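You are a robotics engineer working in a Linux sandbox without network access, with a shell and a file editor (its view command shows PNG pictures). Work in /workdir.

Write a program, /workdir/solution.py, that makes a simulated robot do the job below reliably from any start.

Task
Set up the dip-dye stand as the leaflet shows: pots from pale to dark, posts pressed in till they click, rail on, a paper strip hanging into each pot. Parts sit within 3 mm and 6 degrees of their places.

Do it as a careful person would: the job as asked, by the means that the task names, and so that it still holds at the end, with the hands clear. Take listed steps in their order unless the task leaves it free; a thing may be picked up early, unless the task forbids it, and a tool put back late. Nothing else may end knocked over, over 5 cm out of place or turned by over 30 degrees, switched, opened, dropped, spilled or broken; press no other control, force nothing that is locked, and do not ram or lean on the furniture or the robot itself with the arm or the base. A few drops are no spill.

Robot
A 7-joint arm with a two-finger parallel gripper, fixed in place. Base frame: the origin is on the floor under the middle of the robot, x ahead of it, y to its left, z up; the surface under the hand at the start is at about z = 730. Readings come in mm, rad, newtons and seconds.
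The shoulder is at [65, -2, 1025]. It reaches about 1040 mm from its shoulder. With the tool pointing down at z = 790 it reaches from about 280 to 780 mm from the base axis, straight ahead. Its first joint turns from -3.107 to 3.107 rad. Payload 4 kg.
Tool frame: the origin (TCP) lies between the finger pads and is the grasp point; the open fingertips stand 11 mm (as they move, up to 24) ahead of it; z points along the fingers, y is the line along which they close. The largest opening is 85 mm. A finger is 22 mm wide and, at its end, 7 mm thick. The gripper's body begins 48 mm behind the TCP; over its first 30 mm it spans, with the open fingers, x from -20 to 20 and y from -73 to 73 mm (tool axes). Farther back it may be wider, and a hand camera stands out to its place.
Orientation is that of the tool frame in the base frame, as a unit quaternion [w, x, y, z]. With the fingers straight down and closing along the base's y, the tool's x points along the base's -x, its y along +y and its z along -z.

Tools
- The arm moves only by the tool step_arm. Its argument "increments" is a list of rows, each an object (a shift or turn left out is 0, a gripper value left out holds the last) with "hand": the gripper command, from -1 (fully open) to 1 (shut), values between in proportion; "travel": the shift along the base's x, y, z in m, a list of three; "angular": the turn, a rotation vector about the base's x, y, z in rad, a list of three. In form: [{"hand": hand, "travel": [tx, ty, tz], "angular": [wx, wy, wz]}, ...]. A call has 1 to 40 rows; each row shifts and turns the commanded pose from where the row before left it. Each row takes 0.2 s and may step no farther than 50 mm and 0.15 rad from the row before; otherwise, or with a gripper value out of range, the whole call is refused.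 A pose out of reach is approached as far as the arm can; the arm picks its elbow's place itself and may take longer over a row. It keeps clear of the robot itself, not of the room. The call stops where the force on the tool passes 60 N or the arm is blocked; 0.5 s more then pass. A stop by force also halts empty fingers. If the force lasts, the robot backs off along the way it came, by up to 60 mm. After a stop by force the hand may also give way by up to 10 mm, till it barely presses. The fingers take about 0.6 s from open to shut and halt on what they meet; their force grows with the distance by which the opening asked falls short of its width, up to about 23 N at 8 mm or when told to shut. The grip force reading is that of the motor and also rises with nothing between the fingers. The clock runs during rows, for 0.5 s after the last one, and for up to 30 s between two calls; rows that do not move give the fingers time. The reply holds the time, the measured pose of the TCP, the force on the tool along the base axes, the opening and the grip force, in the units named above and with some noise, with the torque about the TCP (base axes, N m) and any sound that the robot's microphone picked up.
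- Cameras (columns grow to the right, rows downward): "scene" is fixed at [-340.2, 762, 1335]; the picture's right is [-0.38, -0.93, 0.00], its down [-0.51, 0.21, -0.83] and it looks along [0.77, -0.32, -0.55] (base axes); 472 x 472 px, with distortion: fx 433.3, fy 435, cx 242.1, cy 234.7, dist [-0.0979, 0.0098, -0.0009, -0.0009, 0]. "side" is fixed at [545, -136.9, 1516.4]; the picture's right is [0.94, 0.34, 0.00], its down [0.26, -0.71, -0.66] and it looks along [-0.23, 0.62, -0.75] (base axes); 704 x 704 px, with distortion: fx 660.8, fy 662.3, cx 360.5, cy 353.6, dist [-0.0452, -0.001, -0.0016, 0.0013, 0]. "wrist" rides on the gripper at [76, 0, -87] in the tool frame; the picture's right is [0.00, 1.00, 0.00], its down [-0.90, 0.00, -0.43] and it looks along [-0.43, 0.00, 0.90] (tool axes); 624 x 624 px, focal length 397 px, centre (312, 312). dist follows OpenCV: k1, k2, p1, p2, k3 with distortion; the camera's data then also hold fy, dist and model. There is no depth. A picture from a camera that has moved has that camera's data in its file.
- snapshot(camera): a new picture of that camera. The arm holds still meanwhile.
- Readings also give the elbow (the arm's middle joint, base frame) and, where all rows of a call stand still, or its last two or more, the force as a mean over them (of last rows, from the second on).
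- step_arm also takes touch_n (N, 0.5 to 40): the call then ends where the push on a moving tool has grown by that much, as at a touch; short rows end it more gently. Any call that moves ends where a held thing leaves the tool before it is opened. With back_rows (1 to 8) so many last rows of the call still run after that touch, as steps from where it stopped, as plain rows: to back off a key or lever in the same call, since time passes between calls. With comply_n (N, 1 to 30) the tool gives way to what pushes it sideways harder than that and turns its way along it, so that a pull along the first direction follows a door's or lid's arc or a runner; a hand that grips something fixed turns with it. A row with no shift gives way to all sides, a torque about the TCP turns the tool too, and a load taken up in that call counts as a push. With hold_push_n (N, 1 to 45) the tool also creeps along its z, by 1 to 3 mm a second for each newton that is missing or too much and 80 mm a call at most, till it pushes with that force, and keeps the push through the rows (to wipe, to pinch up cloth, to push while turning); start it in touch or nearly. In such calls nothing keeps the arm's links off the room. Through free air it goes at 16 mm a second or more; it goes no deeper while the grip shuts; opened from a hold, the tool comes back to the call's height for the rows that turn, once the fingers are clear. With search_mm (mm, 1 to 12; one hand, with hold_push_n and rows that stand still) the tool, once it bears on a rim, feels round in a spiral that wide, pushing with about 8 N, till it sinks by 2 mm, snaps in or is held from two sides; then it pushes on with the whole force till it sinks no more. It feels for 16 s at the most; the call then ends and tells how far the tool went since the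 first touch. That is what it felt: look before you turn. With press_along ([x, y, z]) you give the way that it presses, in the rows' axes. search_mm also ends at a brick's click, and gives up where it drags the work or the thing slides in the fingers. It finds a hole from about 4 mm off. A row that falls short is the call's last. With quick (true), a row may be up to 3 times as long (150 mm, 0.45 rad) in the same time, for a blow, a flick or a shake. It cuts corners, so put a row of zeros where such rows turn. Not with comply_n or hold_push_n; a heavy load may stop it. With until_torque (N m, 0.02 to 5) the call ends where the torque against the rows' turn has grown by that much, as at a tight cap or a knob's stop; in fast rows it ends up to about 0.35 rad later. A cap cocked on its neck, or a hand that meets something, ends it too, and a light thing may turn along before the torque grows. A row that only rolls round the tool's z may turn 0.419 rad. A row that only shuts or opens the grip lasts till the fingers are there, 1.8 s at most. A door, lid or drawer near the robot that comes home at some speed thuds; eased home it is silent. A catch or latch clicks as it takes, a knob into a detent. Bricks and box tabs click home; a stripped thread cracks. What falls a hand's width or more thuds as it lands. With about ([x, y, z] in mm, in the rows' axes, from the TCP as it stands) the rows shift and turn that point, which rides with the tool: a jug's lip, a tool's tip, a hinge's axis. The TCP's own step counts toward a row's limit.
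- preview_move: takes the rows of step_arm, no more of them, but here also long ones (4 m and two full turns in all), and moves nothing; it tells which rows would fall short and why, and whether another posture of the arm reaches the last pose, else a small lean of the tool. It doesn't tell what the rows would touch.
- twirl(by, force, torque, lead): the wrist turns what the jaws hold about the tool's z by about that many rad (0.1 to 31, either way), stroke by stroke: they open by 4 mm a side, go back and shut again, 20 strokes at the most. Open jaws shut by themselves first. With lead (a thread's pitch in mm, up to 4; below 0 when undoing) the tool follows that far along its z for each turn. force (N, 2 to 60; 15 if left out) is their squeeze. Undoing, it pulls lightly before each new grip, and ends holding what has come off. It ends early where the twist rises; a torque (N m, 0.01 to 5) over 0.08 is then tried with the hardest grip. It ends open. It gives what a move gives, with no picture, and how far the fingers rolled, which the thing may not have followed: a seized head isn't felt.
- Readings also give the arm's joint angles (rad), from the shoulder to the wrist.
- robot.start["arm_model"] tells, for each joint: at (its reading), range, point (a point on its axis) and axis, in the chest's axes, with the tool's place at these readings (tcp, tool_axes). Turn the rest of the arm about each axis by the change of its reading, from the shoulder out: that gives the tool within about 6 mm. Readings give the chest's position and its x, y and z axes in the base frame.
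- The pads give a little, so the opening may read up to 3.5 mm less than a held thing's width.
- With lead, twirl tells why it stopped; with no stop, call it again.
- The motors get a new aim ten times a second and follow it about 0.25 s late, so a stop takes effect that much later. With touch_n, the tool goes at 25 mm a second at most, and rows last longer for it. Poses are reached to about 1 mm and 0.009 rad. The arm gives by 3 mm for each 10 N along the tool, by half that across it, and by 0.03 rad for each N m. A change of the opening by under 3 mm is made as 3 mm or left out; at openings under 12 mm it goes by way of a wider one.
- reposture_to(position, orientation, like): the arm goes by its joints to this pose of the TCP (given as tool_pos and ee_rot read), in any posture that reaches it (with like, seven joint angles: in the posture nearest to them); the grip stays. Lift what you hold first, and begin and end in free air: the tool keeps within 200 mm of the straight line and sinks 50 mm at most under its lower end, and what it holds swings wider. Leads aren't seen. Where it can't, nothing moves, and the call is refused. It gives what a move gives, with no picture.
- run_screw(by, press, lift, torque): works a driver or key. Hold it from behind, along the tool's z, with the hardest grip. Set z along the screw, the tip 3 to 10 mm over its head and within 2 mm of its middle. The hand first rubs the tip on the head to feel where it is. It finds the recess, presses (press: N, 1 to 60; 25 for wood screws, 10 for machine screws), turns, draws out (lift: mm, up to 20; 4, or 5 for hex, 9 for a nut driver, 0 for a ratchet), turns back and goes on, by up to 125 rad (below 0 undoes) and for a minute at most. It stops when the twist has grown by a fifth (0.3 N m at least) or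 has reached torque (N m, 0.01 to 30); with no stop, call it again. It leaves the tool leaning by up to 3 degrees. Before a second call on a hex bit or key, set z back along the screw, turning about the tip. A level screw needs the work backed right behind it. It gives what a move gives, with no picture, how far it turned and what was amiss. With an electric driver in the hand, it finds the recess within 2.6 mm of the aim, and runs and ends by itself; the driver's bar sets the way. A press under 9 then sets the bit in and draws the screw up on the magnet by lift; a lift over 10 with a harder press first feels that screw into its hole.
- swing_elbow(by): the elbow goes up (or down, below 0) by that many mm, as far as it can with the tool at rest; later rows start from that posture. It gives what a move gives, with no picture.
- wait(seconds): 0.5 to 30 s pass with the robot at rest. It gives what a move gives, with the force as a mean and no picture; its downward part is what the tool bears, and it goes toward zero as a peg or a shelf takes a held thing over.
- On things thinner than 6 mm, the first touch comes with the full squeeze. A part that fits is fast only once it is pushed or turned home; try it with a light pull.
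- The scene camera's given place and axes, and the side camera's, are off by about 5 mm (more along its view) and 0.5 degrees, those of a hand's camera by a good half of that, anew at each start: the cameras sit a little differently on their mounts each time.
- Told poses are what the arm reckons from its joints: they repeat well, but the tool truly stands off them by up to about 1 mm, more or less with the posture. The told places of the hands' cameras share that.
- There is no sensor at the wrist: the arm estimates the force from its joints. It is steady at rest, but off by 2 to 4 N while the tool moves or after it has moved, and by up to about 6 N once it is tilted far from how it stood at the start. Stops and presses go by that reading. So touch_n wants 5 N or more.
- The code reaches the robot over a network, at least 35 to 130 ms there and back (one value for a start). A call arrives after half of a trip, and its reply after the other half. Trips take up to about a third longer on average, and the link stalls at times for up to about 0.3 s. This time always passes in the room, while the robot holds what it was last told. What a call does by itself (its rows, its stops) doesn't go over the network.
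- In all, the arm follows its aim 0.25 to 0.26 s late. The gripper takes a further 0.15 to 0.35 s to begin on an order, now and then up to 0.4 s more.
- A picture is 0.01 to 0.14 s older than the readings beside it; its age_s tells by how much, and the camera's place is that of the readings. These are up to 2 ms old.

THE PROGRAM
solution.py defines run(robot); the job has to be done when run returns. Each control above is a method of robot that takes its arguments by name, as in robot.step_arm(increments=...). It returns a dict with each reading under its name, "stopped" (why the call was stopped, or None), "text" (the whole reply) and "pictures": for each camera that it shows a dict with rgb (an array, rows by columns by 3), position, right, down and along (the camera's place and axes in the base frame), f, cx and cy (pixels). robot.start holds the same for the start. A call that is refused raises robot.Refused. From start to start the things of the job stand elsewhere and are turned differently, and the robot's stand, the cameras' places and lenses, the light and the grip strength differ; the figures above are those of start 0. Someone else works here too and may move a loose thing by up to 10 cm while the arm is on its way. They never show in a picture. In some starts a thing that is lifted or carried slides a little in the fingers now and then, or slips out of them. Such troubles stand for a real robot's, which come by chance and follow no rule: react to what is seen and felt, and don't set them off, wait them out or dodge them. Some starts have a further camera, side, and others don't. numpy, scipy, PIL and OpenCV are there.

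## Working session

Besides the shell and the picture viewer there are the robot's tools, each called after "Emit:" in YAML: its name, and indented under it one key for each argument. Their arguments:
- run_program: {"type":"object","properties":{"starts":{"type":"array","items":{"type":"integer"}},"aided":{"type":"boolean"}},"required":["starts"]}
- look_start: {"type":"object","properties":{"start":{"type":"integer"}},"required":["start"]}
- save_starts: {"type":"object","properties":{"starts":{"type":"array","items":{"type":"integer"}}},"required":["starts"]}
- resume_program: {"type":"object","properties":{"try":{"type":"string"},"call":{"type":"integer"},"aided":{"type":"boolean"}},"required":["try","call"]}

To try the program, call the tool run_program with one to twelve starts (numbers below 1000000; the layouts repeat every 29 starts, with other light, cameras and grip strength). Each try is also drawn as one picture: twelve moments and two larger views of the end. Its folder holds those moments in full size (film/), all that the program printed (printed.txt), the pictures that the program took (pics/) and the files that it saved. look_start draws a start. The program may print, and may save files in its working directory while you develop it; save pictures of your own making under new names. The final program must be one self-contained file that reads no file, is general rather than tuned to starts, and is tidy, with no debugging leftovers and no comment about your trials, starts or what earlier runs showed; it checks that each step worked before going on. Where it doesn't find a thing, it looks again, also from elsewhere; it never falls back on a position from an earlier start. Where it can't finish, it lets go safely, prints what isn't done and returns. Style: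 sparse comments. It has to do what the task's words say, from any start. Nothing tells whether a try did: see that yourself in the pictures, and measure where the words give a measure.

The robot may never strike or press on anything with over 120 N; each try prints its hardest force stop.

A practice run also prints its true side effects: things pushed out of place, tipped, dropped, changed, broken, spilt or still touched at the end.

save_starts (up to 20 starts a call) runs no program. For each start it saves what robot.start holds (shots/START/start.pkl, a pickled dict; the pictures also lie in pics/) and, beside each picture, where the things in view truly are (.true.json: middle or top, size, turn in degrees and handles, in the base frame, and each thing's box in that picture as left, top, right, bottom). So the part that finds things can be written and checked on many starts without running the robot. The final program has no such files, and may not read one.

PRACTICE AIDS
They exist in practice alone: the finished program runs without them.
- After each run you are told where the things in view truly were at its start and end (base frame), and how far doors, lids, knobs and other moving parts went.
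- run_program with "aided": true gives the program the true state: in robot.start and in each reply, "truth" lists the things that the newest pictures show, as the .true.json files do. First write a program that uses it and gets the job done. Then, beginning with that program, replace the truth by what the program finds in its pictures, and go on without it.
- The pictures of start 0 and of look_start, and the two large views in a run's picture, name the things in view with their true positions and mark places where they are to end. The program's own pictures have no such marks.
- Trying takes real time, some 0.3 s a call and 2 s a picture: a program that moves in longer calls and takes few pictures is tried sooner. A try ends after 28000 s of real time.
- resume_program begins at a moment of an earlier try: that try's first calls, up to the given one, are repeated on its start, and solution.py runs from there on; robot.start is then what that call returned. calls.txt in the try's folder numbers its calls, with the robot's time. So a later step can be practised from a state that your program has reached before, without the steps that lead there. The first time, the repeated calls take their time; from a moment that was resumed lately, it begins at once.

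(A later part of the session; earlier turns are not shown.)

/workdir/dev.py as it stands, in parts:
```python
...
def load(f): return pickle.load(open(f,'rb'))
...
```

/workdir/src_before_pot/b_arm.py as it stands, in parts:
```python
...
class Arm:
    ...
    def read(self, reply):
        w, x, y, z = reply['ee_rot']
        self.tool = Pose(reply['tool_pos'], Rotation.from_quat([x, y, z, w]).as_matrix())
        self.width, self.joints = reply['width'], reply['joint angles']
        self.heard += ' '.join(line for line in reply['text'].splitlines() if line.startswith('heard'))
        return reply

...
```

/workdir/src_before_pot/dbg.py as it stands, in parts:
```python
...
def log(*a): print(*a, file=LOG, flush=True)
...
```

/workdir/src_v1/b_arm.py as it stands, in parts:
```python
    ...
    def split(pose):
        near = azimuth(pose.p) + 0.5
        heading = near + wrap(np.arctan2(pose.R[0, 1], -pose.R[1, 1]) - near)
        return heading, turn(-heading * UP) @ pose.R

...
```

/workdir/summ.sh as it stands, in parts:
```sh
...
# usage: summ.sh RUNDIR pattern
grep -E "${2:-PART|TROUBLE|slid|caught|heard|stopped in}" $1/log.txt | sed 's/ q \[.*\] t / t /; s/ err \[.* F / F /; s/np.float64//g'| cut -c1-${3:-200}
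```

```bash
cd /workdir && for s in 96 98 99 97; do echo == $s; grep -E "DROPPED|PART|TROUBLE|lay_out|out of reach|stopped in|blocked|reposture|stray.*0\.[6-9][0-9]* True" runs/031_start$s/log.txt | sed 's/np.float64//g; s/ \+/ /g; s/ err \[.* w / w /' | cut -c1-260 | awk '/stray/{if(p)next;p=1;print;next}{p=0;print}' | head -48; done
```

```text
== 96
PART the cream pot 0
 send 13 {'touch_n': 7} None to [280.8 490.6 788.4] w 45.2 q [ 0.9 0.8 -0.1 1.6 -0.2 0.8 1.6] t 57.3 stopped in row 13: TOUCH
PART the yellow pot 0
DROPPED the yellow pot [ 4. -7.] 34.448883917896744
TROUBLE dropped
PART the yellow pot 1
 send 40 {} 85 to [347. 433.5 913.3] w 84.8 q [ 1.2 1.2 0.3 0.6 -3.1 -2.1 0.6] t 96.6 out of reach, approached as far as the arm can: row 33 (row 33: joint 5, 6 at its end (1 is at the shoulder); short by 2.0 mm and 0.122 rad)
TROUBLE row 1 steps farther than a row can; nothing moved
PART the yellow pot 2
 send 5 {} None to [ 333.3 388.1 1075. ] w 84.8 q [ 1.2 1.1 0.3 0.6 -3. -2.1 0.6] t 98.5 out of reach, approached as far as the arm can: row 2 (row 2: joint 5, 6 at its end (1 is at the shoulder); short by 37.0 mm and 0.0 rad)
 reposture [ 302.2 354.9 1075.2] [ 1. 0.3 -0. 1.4 0. 1.4 0. ]
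== 98
PART the cream pot 0
TROUBLE it is not where it was
PART the cream pot 1
 send 12 {'touch_n': 7} None to [292.9 481.8 807.9] w 44.1 q [ 0.9 0.8 -0.1 1.5 -0.3 0.9 1.8] t 55.2 stopped in row 11: TOUCH
PART the yellow pot 0
DROPPED the yellow pot [-36. 5.] 49.162235635294714
TROUBLE dropped
PART the yellow pot 1
 send 40 {} 85 to [361.4 443.3 913.4] w 85.3 q [ 1.2 1.2 0.3 0.5 -3.1 -2. 0.6] t 91.8 out of reach, approached as far as the arm can: row 35 (row 35: joint 5, 6 at its end (1 is at the shoulder); short by 2.0 mm and 0.07 rad)
TROUBLE row 1 steps farther than a row can; nothing moved
PART the yellow pot 2
 send 5 {} None to [ 337.9 394.8 1075. ] w 85.3 q [ 1.2 1.1 0.3 0.6 -3.1 -2. 0.6] t 93.8 out of reach, approached as far as the arm can: row 2 (row 2: joint 5, 6 at its end (1 is at the shoulder); short by 25.0 mm and 0.0 rad)
 reposture [ 301.5 356.4 1075.4] [ 1. 0.3 0. 1.4 -0. 1.4 0. ]
 stray 47 1 [348. 419.8 782.2] yaw 100.26 tilt 15.09 seen 0.94 sup 0.77 0.66 True TRUE yellow [343.0, 445.0, 774.0] yaw 7.0 tilt 74
 lay_out [266.2 688.2 789.6] yaw -92.10 tilt 90.00 seen 0.00 sup 0.00 [14. 3.14 -0.52] costs 0.21889729517880818 2.99991021849004
 send 18 {'touch_n': 6} None to [266.9 681.5 779.1] w 44.4 q [ 1.2 1. 0.2 1.7 0.8 -0.9 -0.4] t 179.4 stopped in row 15: TOUCH
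 reposture [ 240.3 390.3 1074.8] [ 1.1 0.3 -0.1 1.4 0. 1.4 -0. ]
 stray 68 0 [266. 688.2 790.7] yaw -0.00 tilt 1.08 seen 1.00 sup 0.79 0.75 True TRUE yellow [266.0, 687.0, 762.0] yaw 173.0 tilt 0
 send 13 {'touch_n': 7} None to [341.3 453. 789. ] w 44.4 q [ 0.6 0.9 -0.5 1.5 0.2 0.9 1.5] t 249.7 stopped in row 13: TOUCH
PART the orange pot 0
 send 13 {'touch_n': 7} None to [389.1 424.7 790.3] w 44.7 q [ 0.4 1. -0.6 1.4 0.3 0.9 1.6] t 279.4 stopped in row 13: TOUCH
PART the red pot 0
DROPPED the red pot [-140. -90.] 53.44254886537762
TROUBLE dropped
PART the red pot 1
 stray 47 1 [253.3 384. 751.9] yaw 126.05 tilt 0.75 seen 1.00 sup 0.85 0.82 True TRUE red [237.0, 405.0, 753.0] yaw 35.0 tilt 89
 lay_out [169.5 587. 790. ] yaw 36.53 tilt 90.00 seen 0.00 sup 0.00 [14. 0. 0.7] costs 1.3697090862696697 2.143057669554465
 send 18 {'touch_n': 6} None to [175.8 586.6 783.1] w 44.1 q [ 0.9 1.3 -0.2 0.8 -0.6 1.5 -0.9] t 383.0 stopped in row 17: TOUCH
 stray 68 0 [168.9 586.9 790.1] yaw 0.00 tilt 1.16 seen 1.00 sup 0.82 0.8 True TRUE red [169.0, 586.0, 762.0] yaw -137.0 tilt 0
 send 13 {'touch_n': 7} None to [438.3 395.6 789.9] w 44.7 q [ 0.3 1. -0.7 1.4 0.4 1. 1.6] t 439.1 stopped in row 13: TOUCH
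PART the brown pot 0
 send 13 {'touch_n': 7} None to [485.1 366.8 787.4] w 44.7 q [ 0.5 0.9 -0.1 1.2 -0.2 1.1 2.1] t 468.1 stopped in row 13: TOUCH
== 99
PART the cream pot 0
DROPPED the cream pot [-102. -90.] -43.613046753268996
TROUBLE dropped
PART the cream pot 1
 reposture [ 274.2 373.1 1075.5] [ 1. 0.3 -0. 1.4 0. 1.4 -0. ]
 stray 47 1 [229.8 433.2 754.4] yaw 28.44 tilt 0.20 seen 0.98 sup 0.89 0.89 True TRUE cream [255.0, 447.0, 753.0] yaw -62.0 tilt 89
 lay_out [289.5 688.2 789.7] yaw 73.55 tilt 90.00 seen 0.00 sup 0.00 [14. 0. 0.87] costs 2.050798534784171 1.4037701353731977
 send 18 {'touch_n': 6} None to [291.5 685.9 784.5] w 45.1 q [ 1.3 1.3 1. 1. -1.7 1.5 -1.2] t 121.9 stopped in row 15: TOUCH
 send 29 {} 85 to [378.7 639.6 970.3] w 85.0 q [ 1. 1.3 0.3 0. -0.8 1.8 -1.5] t 131.8 out of reach, approached as far as the arm can: row 8 (row 8: joint 4 at its end (1 is at the shoulder); short by 3.0 mm and 0.07 rad)
 send 23 {} 85 to [378.7 639.6 970.3] w 85.0 q [ 1.1 1.3 0.8 0. -1.2 1.9 -1.3] t 134.9 out of reach, approached as far as the arm can: row 9 (row 9: joint 4 at its end (1 is at the shoulder); short by 5.0 mm and 0.105 rad)
TROUBLE the arm fell short
PART the cream pot 2
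 stray 68 0 [288.6 689.1 790.8] yaw 0.00 tilt 1.01 seen 1.00 sup 0.63 0.63 True TRUE cream [290.0, 690.0, 762.0] yaw -166.0 tilt 0
 send 14 {'touch_n': 7} None to [334.7 522.4 788.5] w 45.1 q [ 1. 0.9 0.1 1.4 -0.4 0.9 1.6] t 186.9 stopped in row 13: TOUCH
PART the yellow pot 0
 send 13 {'touch_n': 7} None to [368.9 478.6 788.6] w 44.1 q [ 0.9 0.8 0.1 1.5 -0.4 0.8 1.6] t 213.5 stopped in row 13: TOUCH
PART the orange pot 0
DROPPED the orange pot [30. 72.] 76.75522031240065
TROUBLE dropped
PART the orange pot 1
 stray 68 0 [514.3 416.6 786.3] yaw -0.01 tilt 2.06 seen 1.00 sup 0.69 0.66 True TRUE orange [515.0, 417.0, 758.0] yaw -5.0 tilt 0
 send 13 {'touch_n': 7} None to [401.5 434.2 789.3] w 44.1 q [ 0.8 0.8 0. 1.5 -0.4 0.8 1.7] t 304.8 stopped in row 13: TOUCH
PART the red pot 0
 send 13 {'touch_n': 7} None to [437.9 388.2 788.7] w 44.8 q [ 0.6 0.8 -0. 1.5 -0.4 0.9 1.8] t 333.8 stopped in row 13: TOUCH
PART the brown pot 0
 send 12 {'touch_n': 7} None to [471.4 344.5 789.2] w 44.8 q [ 0.5 0.8 -0.1 1.5 -0.3 0.8 1.9] t 362.9 stopped in row 12: TOUCH
== 97
PART the cream pot 0
 send 25 {} None to [128.7 495.3 936. ] w 43.6 q [ 1.7 0.5 0.1 1.6 0.3 0.9 -1.3] t 39.9 stops so far: 1 | stopped in row 24: the arm was blocked (arm near the robot's body); the commanded pose is now the measured one
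TROUBLE the arm was stopped on its way
PART the cream pot 1
 send 11 {'touch_n': 8} None to [ 90.7 717.5 777.6] w 43.6 q [ 1.4 1.1 -0.2 1. 0.3 0.8 -0.2] t 47.8 stops so far: 1 | stopped in row 11: TOUCH
 reposture [ 77.9 428.9 1074.7] [ 1.5 0.3 -0.1 1.4 0. 1.4 -0. ]
 stray 68 0 [ 90.7 718.1 789.9] yaw 0.00 tilt 0.74 seen 1.00 sup 0.82 0.82 True TRUE cream [91.0, 718.0, 762.0] yaw -47.0 tilt 0
TROUBLE it is not where it was
PART the cream pot 2
 stray 68 0 [ 82.2 688.6 789.5] yaw 0.00 tilt 0.30 seen 0.91 sup 0.85 0.85 True TRUE cream [82.0, 688.0, 762.0] yaw -47.0 tilt 0
 send 12 {'touch_n': 7} None to [120.6 523.9 790. ] w 43.6 q [ 1. 0.8 -0.5 1.6 0.1 0.6 1.1] t 132.4 stops so far: 1 | stopped in row 12: TOUCH
PART the yellow pot 0
 send 13 {'touch_n': 7} None to [169.2 492.9 789.2] w 44.8 q [ 0.8 0.8 -0.6 1.7 0.3 0.6 1.1] t 161.2 stops so far: 1 | stopped in row 13: TOUCH
PART the orange pot 0
 send 12 {'touch_n': 7} None to [214.3 461.6 789.7] w 44.5 q [ 0.7 0.8 -0.6 1.7 0.3 0.7 1.2] t 187.8 stops so far: 1 | stopped in row 11: TOUCH
PART the red pot 0
DROPPED the red pot [86. 72.] 21.443774555153684
TROUBLE dropped
PART the red pot 1
 stray 47 1 [261.2 536.1 753.4] yaw -41.29 tilt 0.47 seen 1.00 sup 0.89 0.86 True TRUE red [282.0, 517.0, 753.0] yaw -125.0 tilt 89
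 send 8 {} 85 to [ -17.2 609.8 1046.6] w 85.1 q [ 1.7 0.4 0.1 1.4 -0. 0.9 -0. ] t 254.5 stops so far: 2 | stopped in row 8: the arm was blocked (arm near the robot's body); the commanded pose is now the measured one
TROUBLE the arm was stopped on its way
PART the red pot 2
 reposture [ 27.9 589.7 1075.1] [ 1.7 0.4 0.1 1.3 0. 1. -0. ]
 reposture [ 261.3 380.5 1075.4] [ 1. 0.3 -0.1 1.4 0. 1.4 -0. ]
 stray 47 1 [262.4 536.3 751.9] yaw -42.66 tilt 3.44 seen 1.00 sup 0.75 0.61 True TRUE red [282.0, 517.0, 753.0] yaw -125.0 tilt 89
 lay_out [ 96. 710.5 789.1] yaw -113.18 tilt 90.00 seen 0.00 sup 0.00 [14. 3.14 -0.87] costs 58.612152902684926 1.4034326792522476
TROUBLE the hand cannot get at it
PART the red pot 3
 stray 24 1 [261.2 536. 753.2] yaw -41.07 tilt 0.81 seen 1.00 sup 0.84 0.61 True TRUE red [282.0, 517.0, 753.0] yaw -125.0 tilt 89
 lay_out [ 96.3 710.6 789.4] yaw -104.16 tilt 90.00 seen 0.00 sup 0.00 [14. 3.14 -0.87] costs 61.18157077933119 1.403558331250563
TROUBLE the hand cannot get at it
PART the red pot 4
 stray 68 0 [ 9. 703.5 788.6] yaw 0.00 tilt 2.08 seen 1.00 sup 0.83 0.63 True TRUE brown [9.0, 703.0, 762.0] yaw -47.0 tilt 0
TROUBLE it is not where it was
PART the red pot 5
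 stray 68 0 [ 8.1 703.2 788.7] yaw 0.00 tilt 0.54 seen 0.67 sup 0.92 0.6 True TRUE brown [9.0, 703.0, 762.0] yaw -47.0 tilt 0
TROUBLE it is not where it was
PART the red pot 6
 send 19 {} 85 to [ 450. 144.9 1035.3] w 85.1 q [ 1.4 0.3 -0.8 1.6 0.4 0.9 -0.3] t 841.7 hardest press of base, trunk or arm so far: 42 N | stops so far: 3 | stopped in row 1: the arm was blocked (arm near the robot's body); the commanded pose is now the measu
TROUBLE the arm was stopped on its way
```

```bash
cd /workdir && grep -n "PART\|TROUBLE\|recognise\|PIC\|stray" runs/031_start87/log.txt | cut -c1-170 | awk '/PIC/{p=$0;next}{if(p)print p; p=""; print}' | head -70; grep -n "PART the brown" runs/031_start87/log.txt; awk '/PART the brown/{on=1} on' runs/031_start87/log.txt | grep -E "costs|PIC|pot 0.[89]|stray" | head -30
```

```text
1:PART the cream pot 0
126:  PIC 14 recognise
127:   recognise [151.  690.7 788.9] yaw 72.35 tilt 0.01 seen 1.00 sup 0.96 [-1.9 -0.3 -0. ] TRUE brown [152.0, 692.0, 762.0] yaw -46.0 tilt 0
128:TROUBLE it is not where it was
129:PART the cream pot 1
240:  PIC 24 recognise
242:   recognise [151.  691.2 789.2] yaw 82.22 tilt 0.01 seen 1.00 sup 0.98 [-3.4  0.1  0.8] TRUE brown [152.0, 692.0, 762.0] yaw -46.0 tilt 0
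243:TROUBLE it is not where it was
244:PART the cream pot 2
272:  PIC 27 recognise
273:   recognise [233.  707.6 790.5] yaw 76.06 tilt 0.02 seen 1.00 sup 0.80 [-2.4  0.9 -0.3] TRUE cream [234.0, 708.0, 762.0] yaw -46.0 tilt 0
274:  PIC 28 recognise
275:   recognise [232.7 707.6 790. ] yaw 76.06 tilt 0.03 seen 1.00 sup 0.78 [-0.2  0.  -0.5] TRUE cream [234.0, 708.0, 762.0] yaw -46.0 tilt 0
277:  PIC 29 recognise
278:   recognise [232.8 708.  790.2] yaw 76.06 tilt 0.08 seen 1.00 sup 0.91 [0.  0.4 0.2] TRUE cream [234.0, 708.0, 762.0] yaw -46.0 tilt 0
302:  PIC 32 install
306:PART the yellow pot 0
322:  PIC 34 recognise
323:   recognise [ 69.7 675.8 789.7] yaw 89.19 tilt 0.02 seen 1.00 sup 0.89 [0.2 0.6 0. ] TRUE yellow [70.0, 676.0, 762.0] yaw -46.0 tilt 0
325:  PIC 35 recognise
326:   recognise [ 69.6 675.7 790.2] yaw 89.19 tilt 0.04 seen 1.00 sup 0.92 [-0.1 -0.1  0.5] TRUE yellow [70.0, 676.0, 762.0] yaw -46.0 tilt 0
334:TROUBLE dropped
335:PART the yellow pot 1
344:  PIC 38 look_at
345:   stray 47 1 [271.8 397.9 753.4] yaw -63.99 tilt 0.43 seen 1.00 sup 0.74 0.65 True TRUE yellow [283.0, 372.0, 753.0] yaw -153.0 tilt 89
346:   stray 47 1 [271.8 397.9 754.2] yaw -64.00 tilt 0.55 seen 1.00 sup 0.76 0.68 True TRUE yellow [283.0, 372.0, 753.0] yaw -153.0 tilt 89
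347:   stray 47 1 [271.9 398.  754.2] yaw -64.06 tilt 0.53 seen 1.00 sup 0.78 0.69 True TRUE yellow [283.0, 372.0, 753.0] yaw -153.0 tilt 89
348:   stray 24 1 [271.9 398.  754.2] yaw -64.18 tilt 0.52 seen 1.00 sup 0.78 0.7 True TRUE yellow [283.0, 372.0, 753.0] yaw -153.0 tilt 89
349:   stray 24 1 [271.9 398.  754.1] yaw -64.15 tilt 0.56 seen 1.00 sup 0.78 0.7 True TRUE yellow [283.0, 372.0, 753.0] yaw -153.0 tilt 89
350:   stray 24 1 [271.9 397.9 754.1] yaw -64.02 tilt 0.44 seen 1.00 sup 0.77 0.69 True TRUE yellow [283.0, 372.0, 753.0] yaw -153.0 tilt 89
351:   stray 24 1 [271.9 397.9 754.2] yaw -64.05 tilt 0.50 seen 1.00 sup 0.78 0.7 True TRUE yellow [283.0, 372.0, 753.0] yaw -153.0 tilt 89
365:  PIC 40 recognise
366:   recognise [269.9 398.7 754.1] yaw -64.05 tilt 0.48 seen 1.00 sup 0.91 [-2.   0.8 -0.1] TRUE yellow [283.0, 372.0, 753.0] yaw -153.0 tilt 89
367:  PIC 41 recognise
368:   recognise [269.8 398.7 754. ] yaw -64.02 tilt 0.10 seen 1.00 sup 0.93 [-0.1  0.  -0.1] TRUE yellow [283.0, 372.0, 753.0] yaw -153.0 tilt 89
370:  PIC 42 recognise
371:   recognise [269.9 398.3 753.2] yaw -63.96 tilt 0.13 seen 1.00 sup 0.85 [ 0.1 -0.4 -0.8] TRUE yellow [283.0, 372.0, 753.0] yaw -153.0 tilt 89
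387:  PIC 45 look_at
388:   stray 68 0 [240.4 701.4 791.2] yaw -0.00 tilt 0.14 seen 1.00 sup 0.65 0.52 True TRUE yellow [240.0, 701.0, 762.0] yaw -88.0 tilt 0
389:   stray 68 0 [240.4 701.4 791.2] yaw -0.00 tilt 0.16 seen 1.00 sup 0.66 0.53 True TRUE yellow [240.0, 701.0, 762.0] yaw -88.0 tilt 0
390:   stray 68 0 [132.  611.  790.9] yaw 0.01 tilt 1.25 seen 0.67 sup 0.74 0.56 True TRUE orange [132.0, 611.0, 762.0] yaw -46.0 tilt 0
391:   stray 68 0 [240.4 701.4 791.2] yaw -0.00 tilt 0.21 seen 1.00 sup 0.66 0.54 True TRUE yellow [240.0, 701.0, 762.0] yaw -88.0 tilt 0
392:   stray 68 0 [132.  611.  790.8] yaw 0.01 tilt 1.27 seen 0.67 sup 0.73 0.55 True TRUE orange [132.0, 611.0, 762.0] yaw -46.0 tilt 0
407:  PIC 47 recognise
408:   recognise [239.7 701.1 789.9] yaw 85.48 tilt 0.03 seen 1.00 sup 0.89 [-1.7  0.6 -1.7] TRUE yellow [240.0, 701.0, 762.0] yaw -88.0 tilt 0
409:  PIC 48 recognise
410:   recognise [239.7 701.3 789.9] yaw 85.48 tilt 0.01 seen 1.00 sup 0.88 [-0.   0.3 -0. ] TRUE yellow [240.0, 701.0, 762.0] yaw -88.0 tilt 0
412:  PIC 49 recognise
413:   recognise [239.6 701.5 790.1] yaw 85.48 tilt 0.03 seen 1.00 sup 0.96 [-0.1  0.2  0.2] TRUE yellow [240.0, 701.0, 762.0] yaw -88.0 tilt 0
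436:  PIC 52 install
440:PART the orange pot 0
443:  PIC 53 recognise
444:   recognise [131.8 610.7 789.9] yaw 83.18 tilt 0.02 seen 1.00 sup 0.90 [-1.2  0.3 -1.3] TRUE orange [132.0, 611.0, 762.0] yaw -46.0 tilt 0
446:  PIC 54 recognise
447:   recognise [131.8 610.6 790.1] yaw 83.18 tilt 0.06 seen 1.00 sup 0.92 [ 0.1 -0.2  0.2] TRUE orange [132.0, 611.0, 762.0] yaw -46.0 tilt 0
472:  PIC 57 install
476:PART the red pot 0
479:  PIC 58 recognise
480:   recognise [174.2 742.7 789.6] yaw 81.11 tilt 0.01 seen 1.00 sup 0.86 [-1.9 -0.  -0.6] TRUE red [175.0, 743.0, 762.0] yaw -46.0 tilt 0
481:  PIC 59 recognise
482:   recognise [174.1 742.8 789.5] yaw 81.11 tilt 0.02 seen 1.00 sup 0.89 [-0.2  0.  -0.1] TRUE red [175.0, 743.0, 762.0] yaw -46.0 tilt 0
484:  PIC 60 recognise
485:   recognise [173.9 742.9 790. ] yaw 81.11 tilt 0.05 seen 1.00 sup 0.94 [-0.1  0.1  0.4] TRUE red [175.0, 743.0, 762.0] yaw -46.0 tilt 0
507:  PIC 63 install
511:PART the brown pot 0
511:PART the brown pot 0
   costs [[]]
  PIC 64 look_at
   pot 0.92 [151.8 691.3 787.9] yaw -0.00 tilt 0.00 seen 1.00 sup 0.85 [119.24  84.82  81.77]
   costs [[]]
  PIC 65 look_at
   pot 0.91 [307.3 498.1 790.4] yaw -0.00 tilt 0.00 seen 1.00 sup 0.59 [255.84 255.63  88.9 ]
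   pot 0.89 [350.3 459.6 791.4] yaw -0.00 tilt 0.00 seen 1.00 sup 0.75 [255.9  201.77  82.23]
   pot 0.88 [394.2 421.1 791.5] yaw 0.00 tilt 0.00 seen 1.00 sup 0.86 [255.56  94.62  81.58]
   costs [[]]
  PIC 66 look_at
   pot 0.91 [152.4 691.6 788.3] yaw -0.00 tilt 0.00 seen 1.00 sup 0.83 [135.82  99.96  97.25]
   costs [[]]
  PIC 67 look_at
   pot 0.85 [387.5 429.9 791.1] yaw 0.00 tilt 0.00 seen 1.00 sup 0.82 [253.89  77.79  59.58]
   costs [[]]
  PIC 68 look_at
   pot 0.9 [401.9 420.2 789.9] yaw 0.00 tilt 0.00 seen 1.00 sup 0.90 [255.66 123.24 121.06]
   pot 0.88 [270.3 535.9 790.7] yaw -0.00 tilt 0.00 seen 1.00 sup 0.49 [255.75 255.69 255.35]
   pot 0.86 [357.5 458.6 789.9] yaw 0.00 tilt 0.00 seen 1.00 sup 0.71 [255.99 219.06 136.62]
   pot 0.86 [314.  497.5 790.2] yaw -0.00 tilt 0.00 seen 1.00 sup 0.57 [255.73 255.66 152.64]
   costs [[]]
  PIC 69 look_at
   pot 0.87 [392.1 427.5 791.1] yaw 0.00 tilt 0.00 seen 1.00 sup 0.90 [255.7  109.97 101.32]
   pot 0.86 [347.8 465.9 790.8] yaw 0.00 tilt 0.00 seen 1.00 sup 0.67 [255.77 216.31  84.01]
   costs [[]]
  PIC 70 look_at
   pot 0.87 [307.8 491.6 790.9] yaw -0.00 tilt 0.00 seen 1.00 sup 0.60 [255.79 255.22  74.09]
   pot 0.86 [151.7 692.1 789.1] yaw 0.00 tilt 0.00 seen 1.00 sup 0.86 [111.6   67.35  53.18]
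   pot 0.86 [350.7 453.5 791.3] yaw -0.00 tilt 0.00 seen 1.00 sup 0.55 [255.8  194.12  67.85]
   costs [[]]
```

```bash
cd /workdir && grep -n -B4 -A3 "blocked" runs/031_start97/log.txt | cut -c1-330 | tail -30; grep -l "blocked" runs/*/log.txt; python - <<'E'
import cv2,numpy as np
a=cv2.imread('runs/031_start97/film.png'); print(a.shape)
cv2.imwrite('pics/v1.png',cv2.resize(a,None,fx=0.8,fy=0.8,interpolation=cv2.INTER_AREA))
E
```

```text
30-  PIC 7 recognise
31-   recognise [ 90.7 718.5 789.8] yaw 87.45 tilt 0.02 seen 1.00 sup 0.94 [-0.1 -0.1  0.1] TRUE cream [91.0, 718.0, 762.0] yaw -47.0 tilt 0
32-  fingers 0.0 w 43.6 [ 90.9 717.5 782.6]
33-  send 2 {} None to [ 90.7 717.3 802.5] err [0.2 0.6 0.3] [ 0.11 -0.03  0.26] F [-0.1, -1.1, -3.8] w 43.6 q [ 1.5  1.  -0.1  1.   0.1  0.8 -0. ] t 33.9 
34:  send 25 {} None to [128.7 495.3 936. ] err [-3.  21.7  3.7] [-0.09 -0.03  6.62] F [-0.6, -2.4, -0.1] w 43.6 q [ 1.7  0.5  0.1  1.6  0.3  0.9 -1.3] t 39.9 stops so far: 1 | stopped in row 24: the arm was blocked (arm near the robot's body); the commanded pose is now the measured one
35-TROUBLE the arm was stopped on its way
36-PART the cream pot 1
37-  send 22 {} None to [ 90.7 717.5 802.6] err [-0.6  0.2  0.1] [ 0.25 -0.07 -0.09] F [-0.8, -0.6, -1.3] w 43.6 q [ 1.4  1.  -0.3  1.   0.3  0.8 -0.2] t 45.0 stops so far: 1
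--
214-   stray 47 1 [261.2 536.1 753.3] yaw -41.25 tilt 0.27 seen 1.00 sup 0.87 0.83 True TRUE red [282.0, 517.0, 753.0] yaw -125.0 tilt 89
215-   stray 47 1 [262.8 535.1 752.2] yaw -42.76 tilt 5.18 seen 1.00 sup 0.67 0.63 True TRUE red [282.0, 517.0, 753.0] yaw -125.0 tilt 89
216-   stray 47 1 [261.2 536.1 753.3] yaw -41.19 tilt 0.35 seen 1.00 sup 0.89 0.86 True TRUE red [282.0, 517.0, 753.0] yaw -125.0 tilt 89
217-   stray 47 1 [261.2 536.1 753.4] yaw -41.19 tilt 0.50 seen 1.00 sup 0.89 0.86 True TRUE red [282.0, 517.0, 753.0] yaw -125.0 tilt 89
218:  send 8 {} 85 to [ -17.2  609.8 1046.6] err [ 43.5 -19.5 -14.8] [-0.21 -0.39 -6.54] F [0.4, -0.4, -0.7] w 85.1 q [ 1.7  0.4  0.1  1.4 -0.   0.9 -0. ] t 254.5 stops so far: 2 | stopped in row 8: the arm was blocked (arm near the robot's body); the commanded pose is now the measured one
219-TROUBLE the arm was stopped on its way
220-PART the red pot 2
221-  send 1 {} None to [  26.3  590.3 1031.8] err [ 1.6 -0.2 -0.3] [ 0.08  0.11 -0.14] F [-0.3, -0.2, -0.7] w 85.1 q [ 1.7  0.4  0.1  1.4 -0.   0.9 -0. ] t 255.4 stops so far: 2
--
706-   pot 0.93 [  9.9 704.2 787.4] yaw -0.00 tilt 0.01 seen 1.00 sup 0.76 [119.68 103.85 109.94]
707-   pot 0.32 [-21.6 671.9 790.2] yaw 0.00 tilt 0.00 seen 1.00 sup 0.39 [36.46 41.71 58.66]
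708-   costs [[], []]
709-  swing [-0.  -1.4  1. ] [ 1.4  0.3 -0.8  1.6  0.4  0.9 -0.3]
710:  send 19 {} 85 to [ 450.   144.9 1035.3] err [-591.3  329.1   12.1] [20.34 -8.8  91.2 ] F [-0.2, 1.0, -1.2] w 85.1 q [ 1.4  0.3 -0.8  1.6  0.4  0.9 -0.3] t 841.7 hardest press of base, trunk or arm so far: 42 N | stops so far: 3 | stopped in row 1: the arm was blocked (arm near the robot's body); the commanded pose is now t
711-TROUBLE the arm was stopped on its way
712-  send 1 {} None to [-141.3  474.  1047.4] err [0. 0. 0.] [0. 0. 0.] F [-0.2, 1.0, -1.2] w 85.1 q [ 1.4  0.3 -0.8  1.6  0.4  0.9 -0.3] t 842.5 hardest press of base, trunk or arm so far: 42 N | stops so far: 3
runs/022_start51/log.txt
runs/022_start60/log.txt
runs/023_start106/log.txt
runs/031_start97/log.txt
(1000, 1280, 3)
```

View /workdir/pics/v1.png

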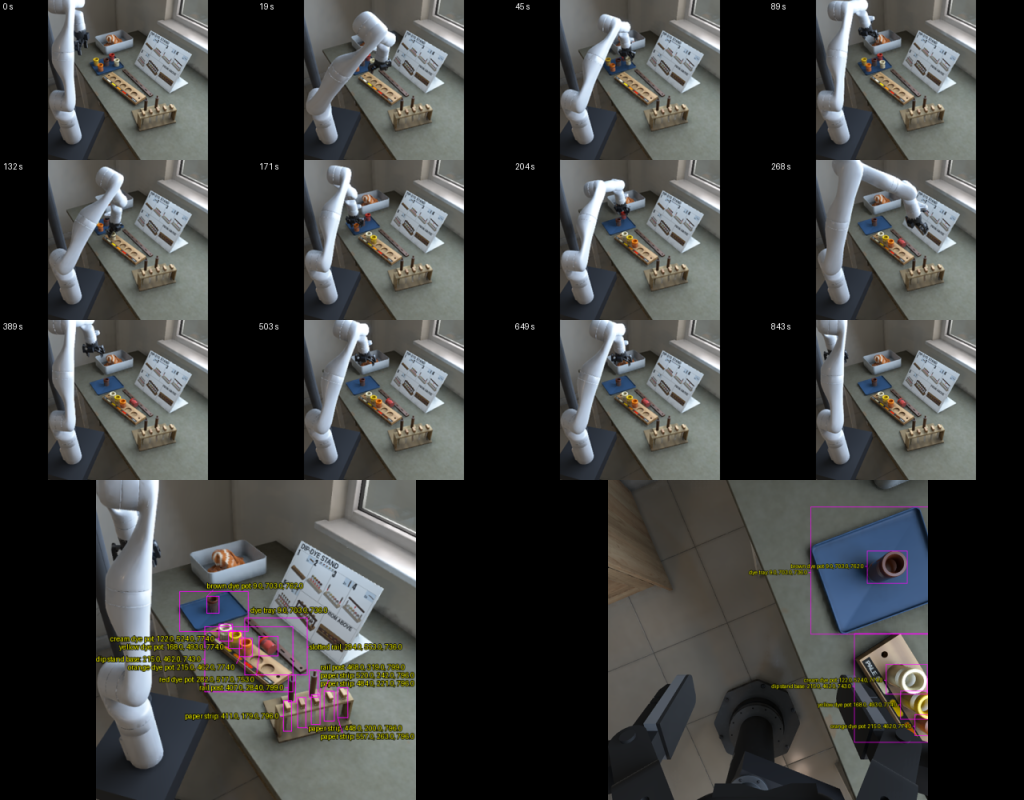

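```bash
cd /workdir && grep -h -B2 -A6 "was blocked" runs/022_start51/log.txt runs/022_start60/log.txt runs/023_start106/log.txt | grep -v "stray\|   pot" | sed 's/ err \[.* w / w /' | cut -c1-230; echo; sed -n 690,712p runs/031_start97/log.txt | grep -v "   pot" | sed 's/ err \[.* w / w /' | cut -c1-200; grep -l "hardest press" runs/*/log.txt; python - <<'E'
import glob,re,numpy as np
for f in sorted(glob.glob('runs/02[0-5]*/log.txt')+glob.glob('runs/03*/log.txt')):
    q=[np.array(m.split(),float) for m in re.findall(r' q \[([^\]]*)\]',open(f).read())]
    q=np.array([x for x in q if len(x)==7])
    if len(q) and q[:,0].max()>=1.7: i=q[:,0].argmax(); print(f[5:-8],q[i],end=' | ')
E
```

```text
  PIC 52 recognise
   recognise [ 40.6 655.5 742.5] yaw 92.40 tilt 0.38 seen 1.00 sup 0.90 [ 0.3 -0.3 -1. ] TRUE rail [38.0, 695.0, 743.0] yaw 2.0 tilt 90
  send 12 {'touch_n': 8} None to [ 41.  645.4 755.8] w 30.0 q [ 0.8  2.1 -1.8  2.1  3.   1.4 -1. ] t 286.0 the upper arm leant on something, up to 69 N | hardest press of base, trunk or arm so far: 69 N | stops so far: 1 | stopped
TROUBLE something is in the way
PART the post at the dark end 2
  send 4 {} None to [ 38.6 651.3 910. ] w 30.0 q [ 0.8  1.8 -1.8  2.1  2.7  1.4 -1.2] t 287.4 hardest press of base, trunk or arm so far: 69 N | stops so far: 1
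  send 5 {} None to [  38.6  651.3 1075. ] w 30.0 q [ 0.9  1.5 -2.   2.   2.4  1.5 -1.1] t 289.0 hardest press of base, trunk or arm so far: 69 N | stops so far: 1
  reposture [  37.9  651.1 1074.9] [ 0.9  1.5 -2.   2.   2.4  1.5 -1.1]
  send 8 {} 85 to [139.  690.1 970.3] w 84.8 q [ 1.   1.4 -2.   1.1  1.8  1.7 -0.5] t 291.2 hardest press of base, trunk or arm so far: 69 N | stops so far: 1
--
  send 11 {} 30 to [ 14.3 695.9 816.5] w 30.4 q [ 1.8  0.7  0.   1.6  1.   0.2 -1.1] t 246.5 stops so far: 1 | stopped in row 5: the arm was blocked (arm near the robot's body); the commanded pose is now the measured one
TROUBLE the arm was stopped on its way
PART the post at the pale end 2
  send 1 {} None to [-26.8 711.3 934.6] w 30.4 q [ 1.8  0.7  0.   1.6  1.   0.2 -1.1] t 247.2 stops so far: 1
  send 5 {} 85 to [119.8 739.8 970.3] w 84.8 q [ 1.2  0.9 -0.6  0.8  0.5  1.1 -0.1] t 249.0 stops so far: 1
  PIC 47 look_at
  send 5 {} 85 to [ 27.1 604.5 970.3] w 84.8 q [ 1.2  0.6 -0.6  1.5  0.5  0.8 -0.4] t 250.8 stops so far: 1
--
  send 11 {} 30 to [ 14.3 695.6 815.9] w 29.9 q [ 1.8  0.7  0.1  1.6  1.1  0.1 -1.3] t 266.2 stops so far: 2 | stopped in row 5: the arm was blocked (arm near the robot's body); the commanded pose is now the measured one
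TROUBLE the arm was stopped on its way
PART the post at the pale end 3
  send 1 {} None to [-25.4 710.5 935.3] w 29.9 q [ 1.8  0.7  0.1  1.6  1.1  0.1 -1.3] t 266.9 stops so far: 2
  send 5 {} 85 to [119.8 739.8 970.3] w 85.2 q [ 1.2  0.9 -0.7  0.9  0.6  1.1 -0.1] t 269.1 stops so far: 2
  PIC 50 look_at
  send 5 {} 85 to [ 27.1 604.5 970.3] w 85.2 q [ 1.2  0.6 -0.7  1.5  0.5  0.8 -0.4] t 270.8 stops so far: 2
--
  PIC 1 look_at
 base search [(np.float64(0.7722724676132202), '[301.8 383.5 756. ] yaw -48.00 tilt 0.00 seen 0.00 sup 0.00')]
  send 16 {} 85 to [282.  393.5 906.4] w 85.2 q [ 1.7  0.4  0.6  1.8  0.1  0.9 -1.1] t 10.0 stops so far: 1 | stopped in row 11: the arm was blocked (arm near the robot's body); the commanded pose is now the measured one
TROUBLE the arm was stopped on its way
PART the cream pot 1
  send 1 {} None to [291.1 393.2 961. ] w 85.2 q [ 1.7  0.4  0.6  1.8  0.1  0.9 -1.1] t 10.8 stops so far: 1
   costs [[], [], [], [], []]
  send 13 {} 85 to [ 114.6  581.8 1046.2] w 85.2 q [ 1.5  0.4  0.1  1.4 -0.   0.9  0. ] t 14.0 stops so far: 1
  PIC 2 look_at

   costs [[], []]
  send 9 {} 85 to [ 414.6  447.8 1046.5] w 85.1 q [ 0.9  0.4 -0.   1.5  0.   0.9 -0. ] t 834.6 hardest press of base, trunk or arm so far: 42 N | stops so far: 2
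  PIC 116 look_at
   costs [[], []]
  send 16 {} 85 to [-141.3  475.4 1046.5] w 85.1 q [ 1.4  0.3 -0.8  1.6  0.4  0.9 -0.3] t 839.5 hardest press of base, trunk or arm so far: 42 N | stops so far: 2
  PIC 117 look_at
   costs [[], []]
  swing [-0.  -1.4  1. ] [ 1.4  0.3 -0.8  1.6  0.4  0.9 -0.3]
  send 19 {} 85 to [ 450.   144.9 1035.3] w 85.1 q [ 1.4  0.3 -0.8  1.6  0.4  0.9 -0.3] t 841.7 hardest press of base, trunk or arm so far: 42 N | stops so far: 3 | stopped in row 1: the arm was block
TROUBLE the arm was stopped on its way
  send 1 {} None to [-141.3  474.  1047.4] w 85.1 q [ 1.4  0.3 -0.8  1.6  0.4  0.9 -0.3] t 842.5 hardest press of base, trunk or arm so far: 42 N | stops so far: 3
runs/022_start51/log.txt
runs/031_start97/log.txt
020_start35 [ 1.7  0.3  0.2  1.6 -0.1  0.9  0.1] | 021_start37 [ 1.8  0.9  0.6  1.2 -0.6  0.9  0.4] | 021_start38 [ 1.7  0.4  0.4  1.4 -0.2  1.   0.2] | 021_start39 [ 1.7  0.6  0.3  1.6  0.3  1.  -1.8] | 021_start40 [ 1.7  0.4  0.4  1.5 -0.2  0.9  0.2] | 021_start43 [ 1.7  0.7  0.8  1.6 -0.1  0.9 -1.3] | 021_start44 [ 1.8  0.8  0.2  1.5 -0.2  0.7  0.1] | 021_start45 [ 1.7  0.3  0.2  1.6 -0.1  0.9  0.1] | 021_start46 [ 1.7  0.8  0.9  1.6 -0.3  0.9 -1.1] | 021_start47 [ 1.7  0.7  0.8  1.6 -0.2  0.9 -1.2] | 021_start48 [ 1.8  0.7  0.1  1.6 -0.2  0.6  0.1] | 022_start50 [ 1.7  0.7 -0.1  1.1  0.2  0.9 -0.3] | 022_start51 [ 2.4  1.7  1.4  2.1 -2.9  1.3  1.6] | 022_start52 [ 2.1  1.6  2.1  1.4  1.4 -1.6 -0.1] | 022_start57 [ 1.7  0.8  0.4  1.1 -0.3  1.   0. ] | 022_start58 [ 1.7  0.7  0.3  1.5 -0.4  0.2  0.2] | 022_start60 [ 2.4  1.3  1.   2.   0.1 -0.9 -1. ] | 022_start61 [ 1.7  0.7  0.4  1.3  0.1  1.2 -1.9] | 022_start62 [ 2.3  0.7  1.6  1.5  2.5 -1.1 -0.1] | 023_start100 [ 1.7  0.8  0.8  1.4 -0.2  1.1 -1.5] | 023_start101 [ 1.7  0.4  0.3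  1.4 -0.2  0.9  0.1] | 023_start102 [ 1.9  0.8  0.3  1.5 -0.3  0.7  0.3] | 023_start103 [ 1.7  0.6  0.6  1.7  0.1  0.8 -1.4] | 023_start105 [ 1.7  0.7  0.9  1.6 -0.2  0.9 -1.1] | 023_start106 [ 1.7  0.4  0.6  1.8  0.1  0.9 -1.1] | 023_start107 [ 1.8  1.   0.1  1.  -0.1  0.9  0.1] | 023_start109 [ 1.7  0.6  0.4  1.6  0.2  1.  -1.7] | 023_start110 [ 1.7  0.5  0.6  1.6 -0.1  0.7 -0.5] | 024_start63 [ 1.8  0.9  0.9  1.3 -0.3  1.1 -1.3] | 024_start64 [ 1.7  0.3  0.3  1.6 -0.1  0.9  0.1] | 024_start65 [ 1.7  0.8 -0.1  1.   0.1  1.  -0.2] | 024_start66 [ 1.7  0.7  0.8  1.5 -0.1  1.1 -1.6] | 024_start68 [ 1.9  0.9 -0.4  0.7  0.4  1.1 -0.3] | 024_start69 [ 1.8  0.7 -0.2  1.2  0.2  0.9 -0.3] | 024_start70 [ 1.7  0.9  0.1  0.7 -0.   1.1 -0.1] | 024_start71 [ 1.7  1.  -0.3  0.6  0.4  1.1 -0.3] | 024_start72 [ 1.8  0.7  0.9  1.6 -0.2  0.9 -1.2] | 024_start73 [ 1.9  0.9  0.2  1.1 -0.2  0.8  0.1] | 024_start74 [ 1.8  0.7  0.3  1.3 -0.2  0.9  0.2] | 025_start75 [ 1.7  0.2  0.9  1.7  2.9 -0.8  0.1] | 025_start77 [ 1.7  0.7  0.   1.5 -0.   0.6  0. ] | 025_start78 [ 1.8  1.   0.3  0.9 -0.1  1.  -0.5] | 025_start79 [ 1.8  0.7 -0.   1.1  0.1  0.9 -0.2] | 025_start80 [ 2.4  1.6  1.4  2.1 -2.9  1.3  1.6] | 025_start84 [ 1.7  0.8 -0.   1.   0.1  1.  -0.2] | 025_start85 [ 1.7  0.5  0.8  1.9 -0.1  0.7 -1. ] | 030_start91 [ 2.7  1.1  1.1  2.2 -1.8 -0.3  0.3] | 030_start92 [ 2.   1.1 -0.1  1.8  1.6  1.3 -2.9] | 030_start93 [ 2.8  1.5  1.7  2.3 -1.   0.5 -0.5] | 030_start94 [ 2.3  1.1  1.1  2.1 -1.2 -0.3 -0.1] | 030_start95 [ 2.4  1.2  1.2  1.8  0.2  0.5 -1.7] | 031_start87 [ 1.9  1.   0.2  0.6 -0.1  1.2 -0.1] | 031_start89 [ 2.3  1.4  0.1  1.3 -1.5 -1.2  0.5] | 031_start96 [ 1.7  0.4  0.4  1.4 -0.2  1.   0.2] | 031_start97 [ 1.7  0.6  0.3  1.6  0.3  1.  -1.8] | 031_start98 [ 1.7  0.4  0.4  1.5 -0.2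  0.9  0.2] | 031_start99 [ 2.2  0.9  0.7  2.3 -1.1 -0.3 -0.1] | 
```

```bash
cd /workdir && python - <<'E'
import cv2,numpy as np,glob
ims=[cv2.imread(sorted(glob.glob(f'runs/{r}/film/*.png'))[k]) for r,k in (('031_start97',0),('031_start97',11),('023_start106',0),('031_start89',0),('022_start51',0),('022_start60',0))]
print([i.shape for i in ims])
cv2.imwrite('pics/v1.png',np.vstack([np.hstack(ims[:3]),np.hstack(ims[3:])]))
E
python -c "
import pickle,glob
s=pickle.load(open(glob.glob('/workdir/shots/*/start.pkl')[0],'rb')); print(s.keys()); print(s['text'][:1500])"
```

```text
[(400, 640, 3), (400, 640, 3), (400, 640, 3), (400, 640, 3), (400, 640, 3), (400, 640, 3)]
dict_keys(['stopped', 'text', 'clock', 'tool_pos', 'ee_rot', 'ft_force', 'wrist_torque', 'width', 'finger_force', 'joint angles', 'elbow', 'chest position', 'chest axes', 'pictures', 'arm_model'])
clock: 0.0
tool_pos: [-14.8, 454.7, 1040.3]
ee_rot: [0.0, -0.001, 1.0, 0.001]
ft_force: [0.0, 0.0, 0.0]
wrist_torque: [0.0, 0.0, 0.0]
width: 85.3
finger_force: 0.0
joint angles: [1.607, 0.382, -0.183, 1.408, 0.07, 1.356, 1.349]
elbow: [60.0, 156.0, 1415.8]
chest position: [0.0, 0.0, 1025.0]
chest axes: [[1.0, 0.0, 0.0], [0.0, 1.0, 0.0], [0.0, 0.0, 1.0]]
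```

View /workdir/pics/v1.png

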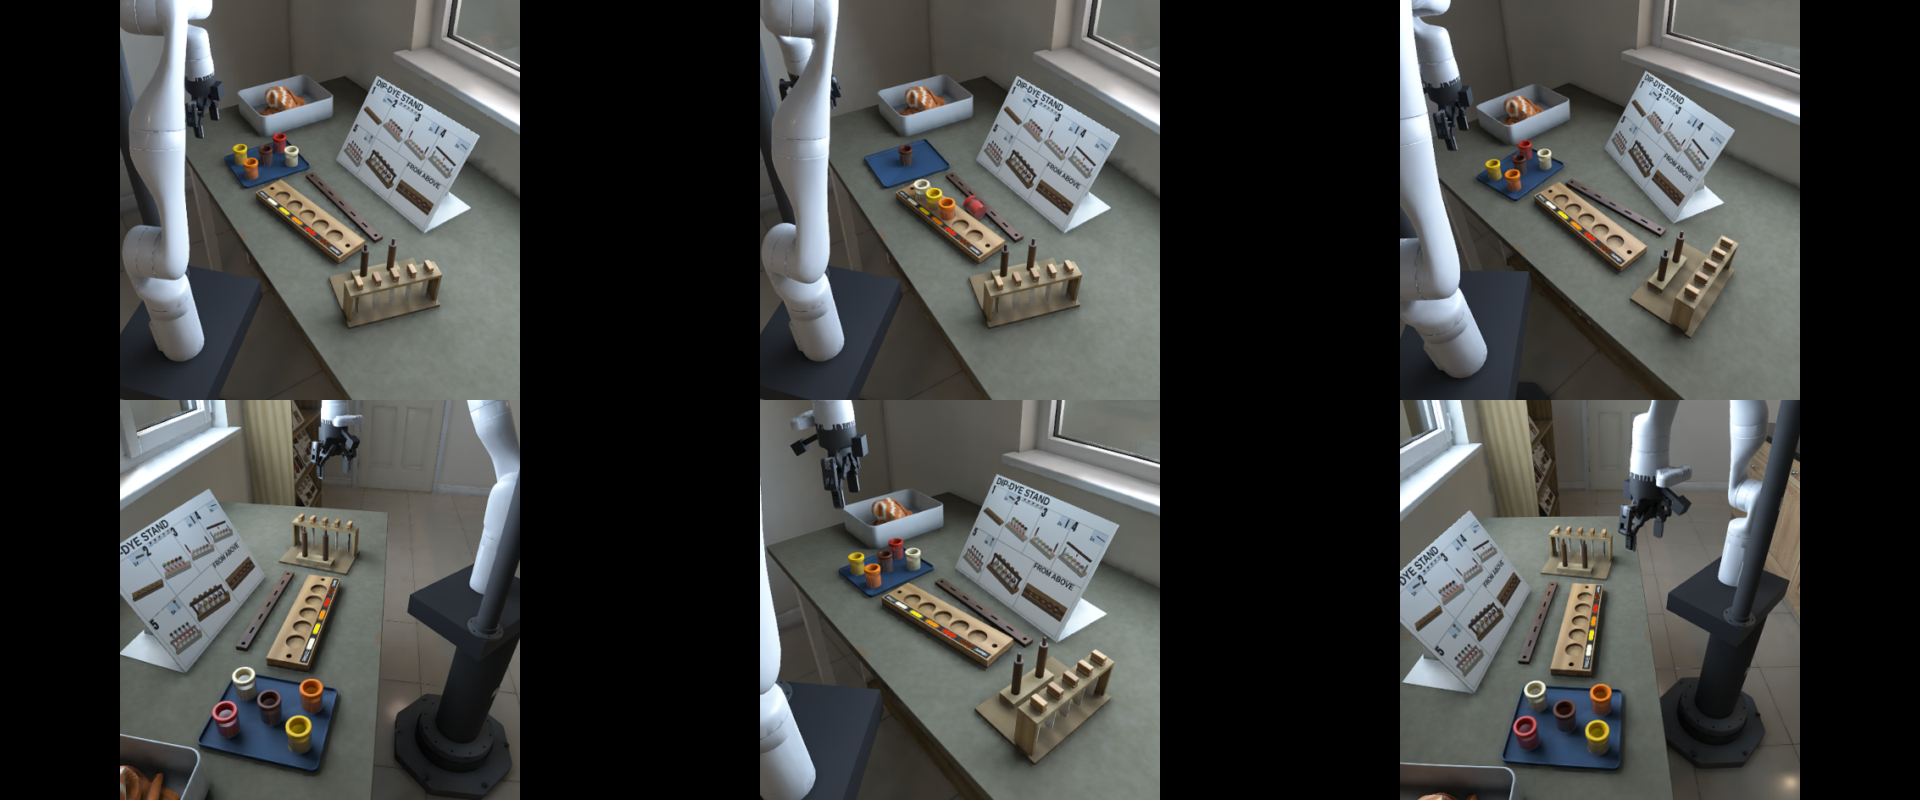

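```bash
cd /workdir && grep -n -m1 -B12 -A1 "hardest press" runs/031_start97/log.txt | grep -v "   pot\|stray" | sed 's/ err \[.* w / w /' | cut -c1-260; grep -c "swing" runs/023*/log.txt | tr '\n' ' '; grep -h -B3 "  swing" runs/023*/log.txt | grep -E "send|swing" | sed 's/ err \[.* w / w /; s/ \+/ /g' | cut -c1-120 | head -40
```

```text
262-  send 14 {} 85 to [402.9 408.7 970.3] w 85.1 q [ 1.   0.4  0.2  1.8 -0.3  0.7  0.5] t 331.5 stops so far: 2
263-  PIC 43 look_at
264-  send 4 {} 85 to [267.2 370.9 970.7] w 85.1 q [ 1.3  0.2  0.3  1.9 -0.1  0.8  0.1] t 333.2 stops so far: 2
265-  PIC 44 look_at
266-  send 4 {} 85 to [228.3 506.2 970.3] w 85.1 q [ 1.5  0.4  0.3  1.8 -0.   0.7 -0.2] t 335.0 stops so far: 2
267-  PIC 45 look_at
274:  send 8 {} 85 to [ -17.   609.8 1046.5] w 85.1 q [ 1.7  0.5  0.   1.3 -0.   1.  -0. ] t 360.7 the forearm leant on something, up to 42 N | hardest press of base, trunk or arm so far: 42 N | stops so far: 2
275-  send 1 {} 85 to [ -17.   609.8 1046.5] w 85.1 q [ 1.7  0.5  0.   1.3 -0.   1.   0. ] t 361.5 the forearm leant on something, up to 42 N | hardest press of base, trunk or arm so far: 42 N | stops so far: 2
runs/023_start100/log.txt:2 runs/023_start101/log.txt:2 runs/023_start102/log.txt:1 runs/023_start103/log.txt:0 runs/023_start104/log.txt:2 runs/023_start105/log.txt:2 runs/023_start106/log.txt:2 runs/023_start107/log.txt:1 runs/023_start108/log.txt:1 runs/023_start109/log.txt:3 runs/023_start110/log.txt:1 runs/023_start111/log.txt:2  send 15 {} 85 to [294. 497.5 906.4] w 85.2 q [ 1.7 0.8 0.8 1.4 -0.2 1.1 -1.5] t 11.4 
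 swing [-0.1 0.1 0.5] [ 1.5 0.7 0.4 1.3 0.2 1.1 -1.7]
 swing [-0.4 0.2 -0. ] [ 0.7 0.6 -0.2 1.6 -0.3 0.8 1.3]
 swing [0.1 0.1 0.1] [-0.1 0.3 -0.3 1.6 0.1 1.3 2.9]
 swing [0.2 0.3 0.1] [ 0.6 0.6 -0.2 1.6 -0.3 0.9 1.6]
 swing [ 0.1 0.3 -0.1] [ 0.8 0.5 -0.3 1.8 -0.3 0.7 1.3]
 swing [0. 0. 0.1] [-0.2 0.4 -0.6 1.5 0.2 1.4 2.7]
 swing [ 0.1 0.4 -0. ] [ 0.4 0.7 -0.4 1.5 -0.2 1. 1.5]
 send 12 {} 85 to [352.4 440.1 906.4] w 85.3 q [ 1.7 0.7 0.9 1.6 -0.2 0.9 -1.1] t 11.2 
 swing [-0.9 0. -0.1] [ 1.4 0.6 0.3 1.6 0.3 0.9 -1.5]
 swing [-1. -0.1 -0.3] [ 0.7 0.6 -0. 1.5 -0.5 1. 1.7]
 send 13 {} 85 to [309.7 365.8 906.4] w 85.2 q [ 0.1 0.6 -0.9 1.9 0.1 0.6 1. ] t 54.4 stops so far: 1
 swing [-1. -0.1 0.4] [ 0.5 0.4 -0.3 1.9 -0.4 0.7 1.4]
 swing [-0.5 -1.2 -0.2] [ 0.3 0.3 -0.5 2. 0.3 0.7 -0.3]
 swing [0.2 0.3 0.2] [ 0.9 0.5 -0.1 1.7 -0.4 0.7 1.3]
 swing [-0.2 -0.3 0.2] [ 0.5 0.6 -0.2 1.5 -0.3 1. 1.6]
 swing [-0.3 0. 0.2] [ 0.6 0.5 -0.4 1.8 -0.3 0.7 1.4]
 swing [-0.9 0. -0.3] [ 0.7 0.6 -0.2 1.6 -0.2 1. 1.8]
 swing [-0.1 -0.3 -0.2] [ 0.5 0.4 -0.5 1.8 0.3 0.7 -0.3]
 swing [ 0.3 0.7 -0.1] [ 0.6 0.7 -0.3 1.6 -0.4 0.9 1.6]
 send 13 {} 85 to [426.3 408.8 906.4] w 85.3 q [ 1.6 0.8 1. 1.5 -0.4 1.1 -1.2] t 11.6 
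 swing [-0.1 -0.4 -0.2] [ 1.1 0.7 0.1 1.4 0.4 1.1 -1.7]
 swing [-0.4 0.1 -0. ] [ 0.4 0.6 -0.3 1.5 -0.2 0.9 1.4]
```

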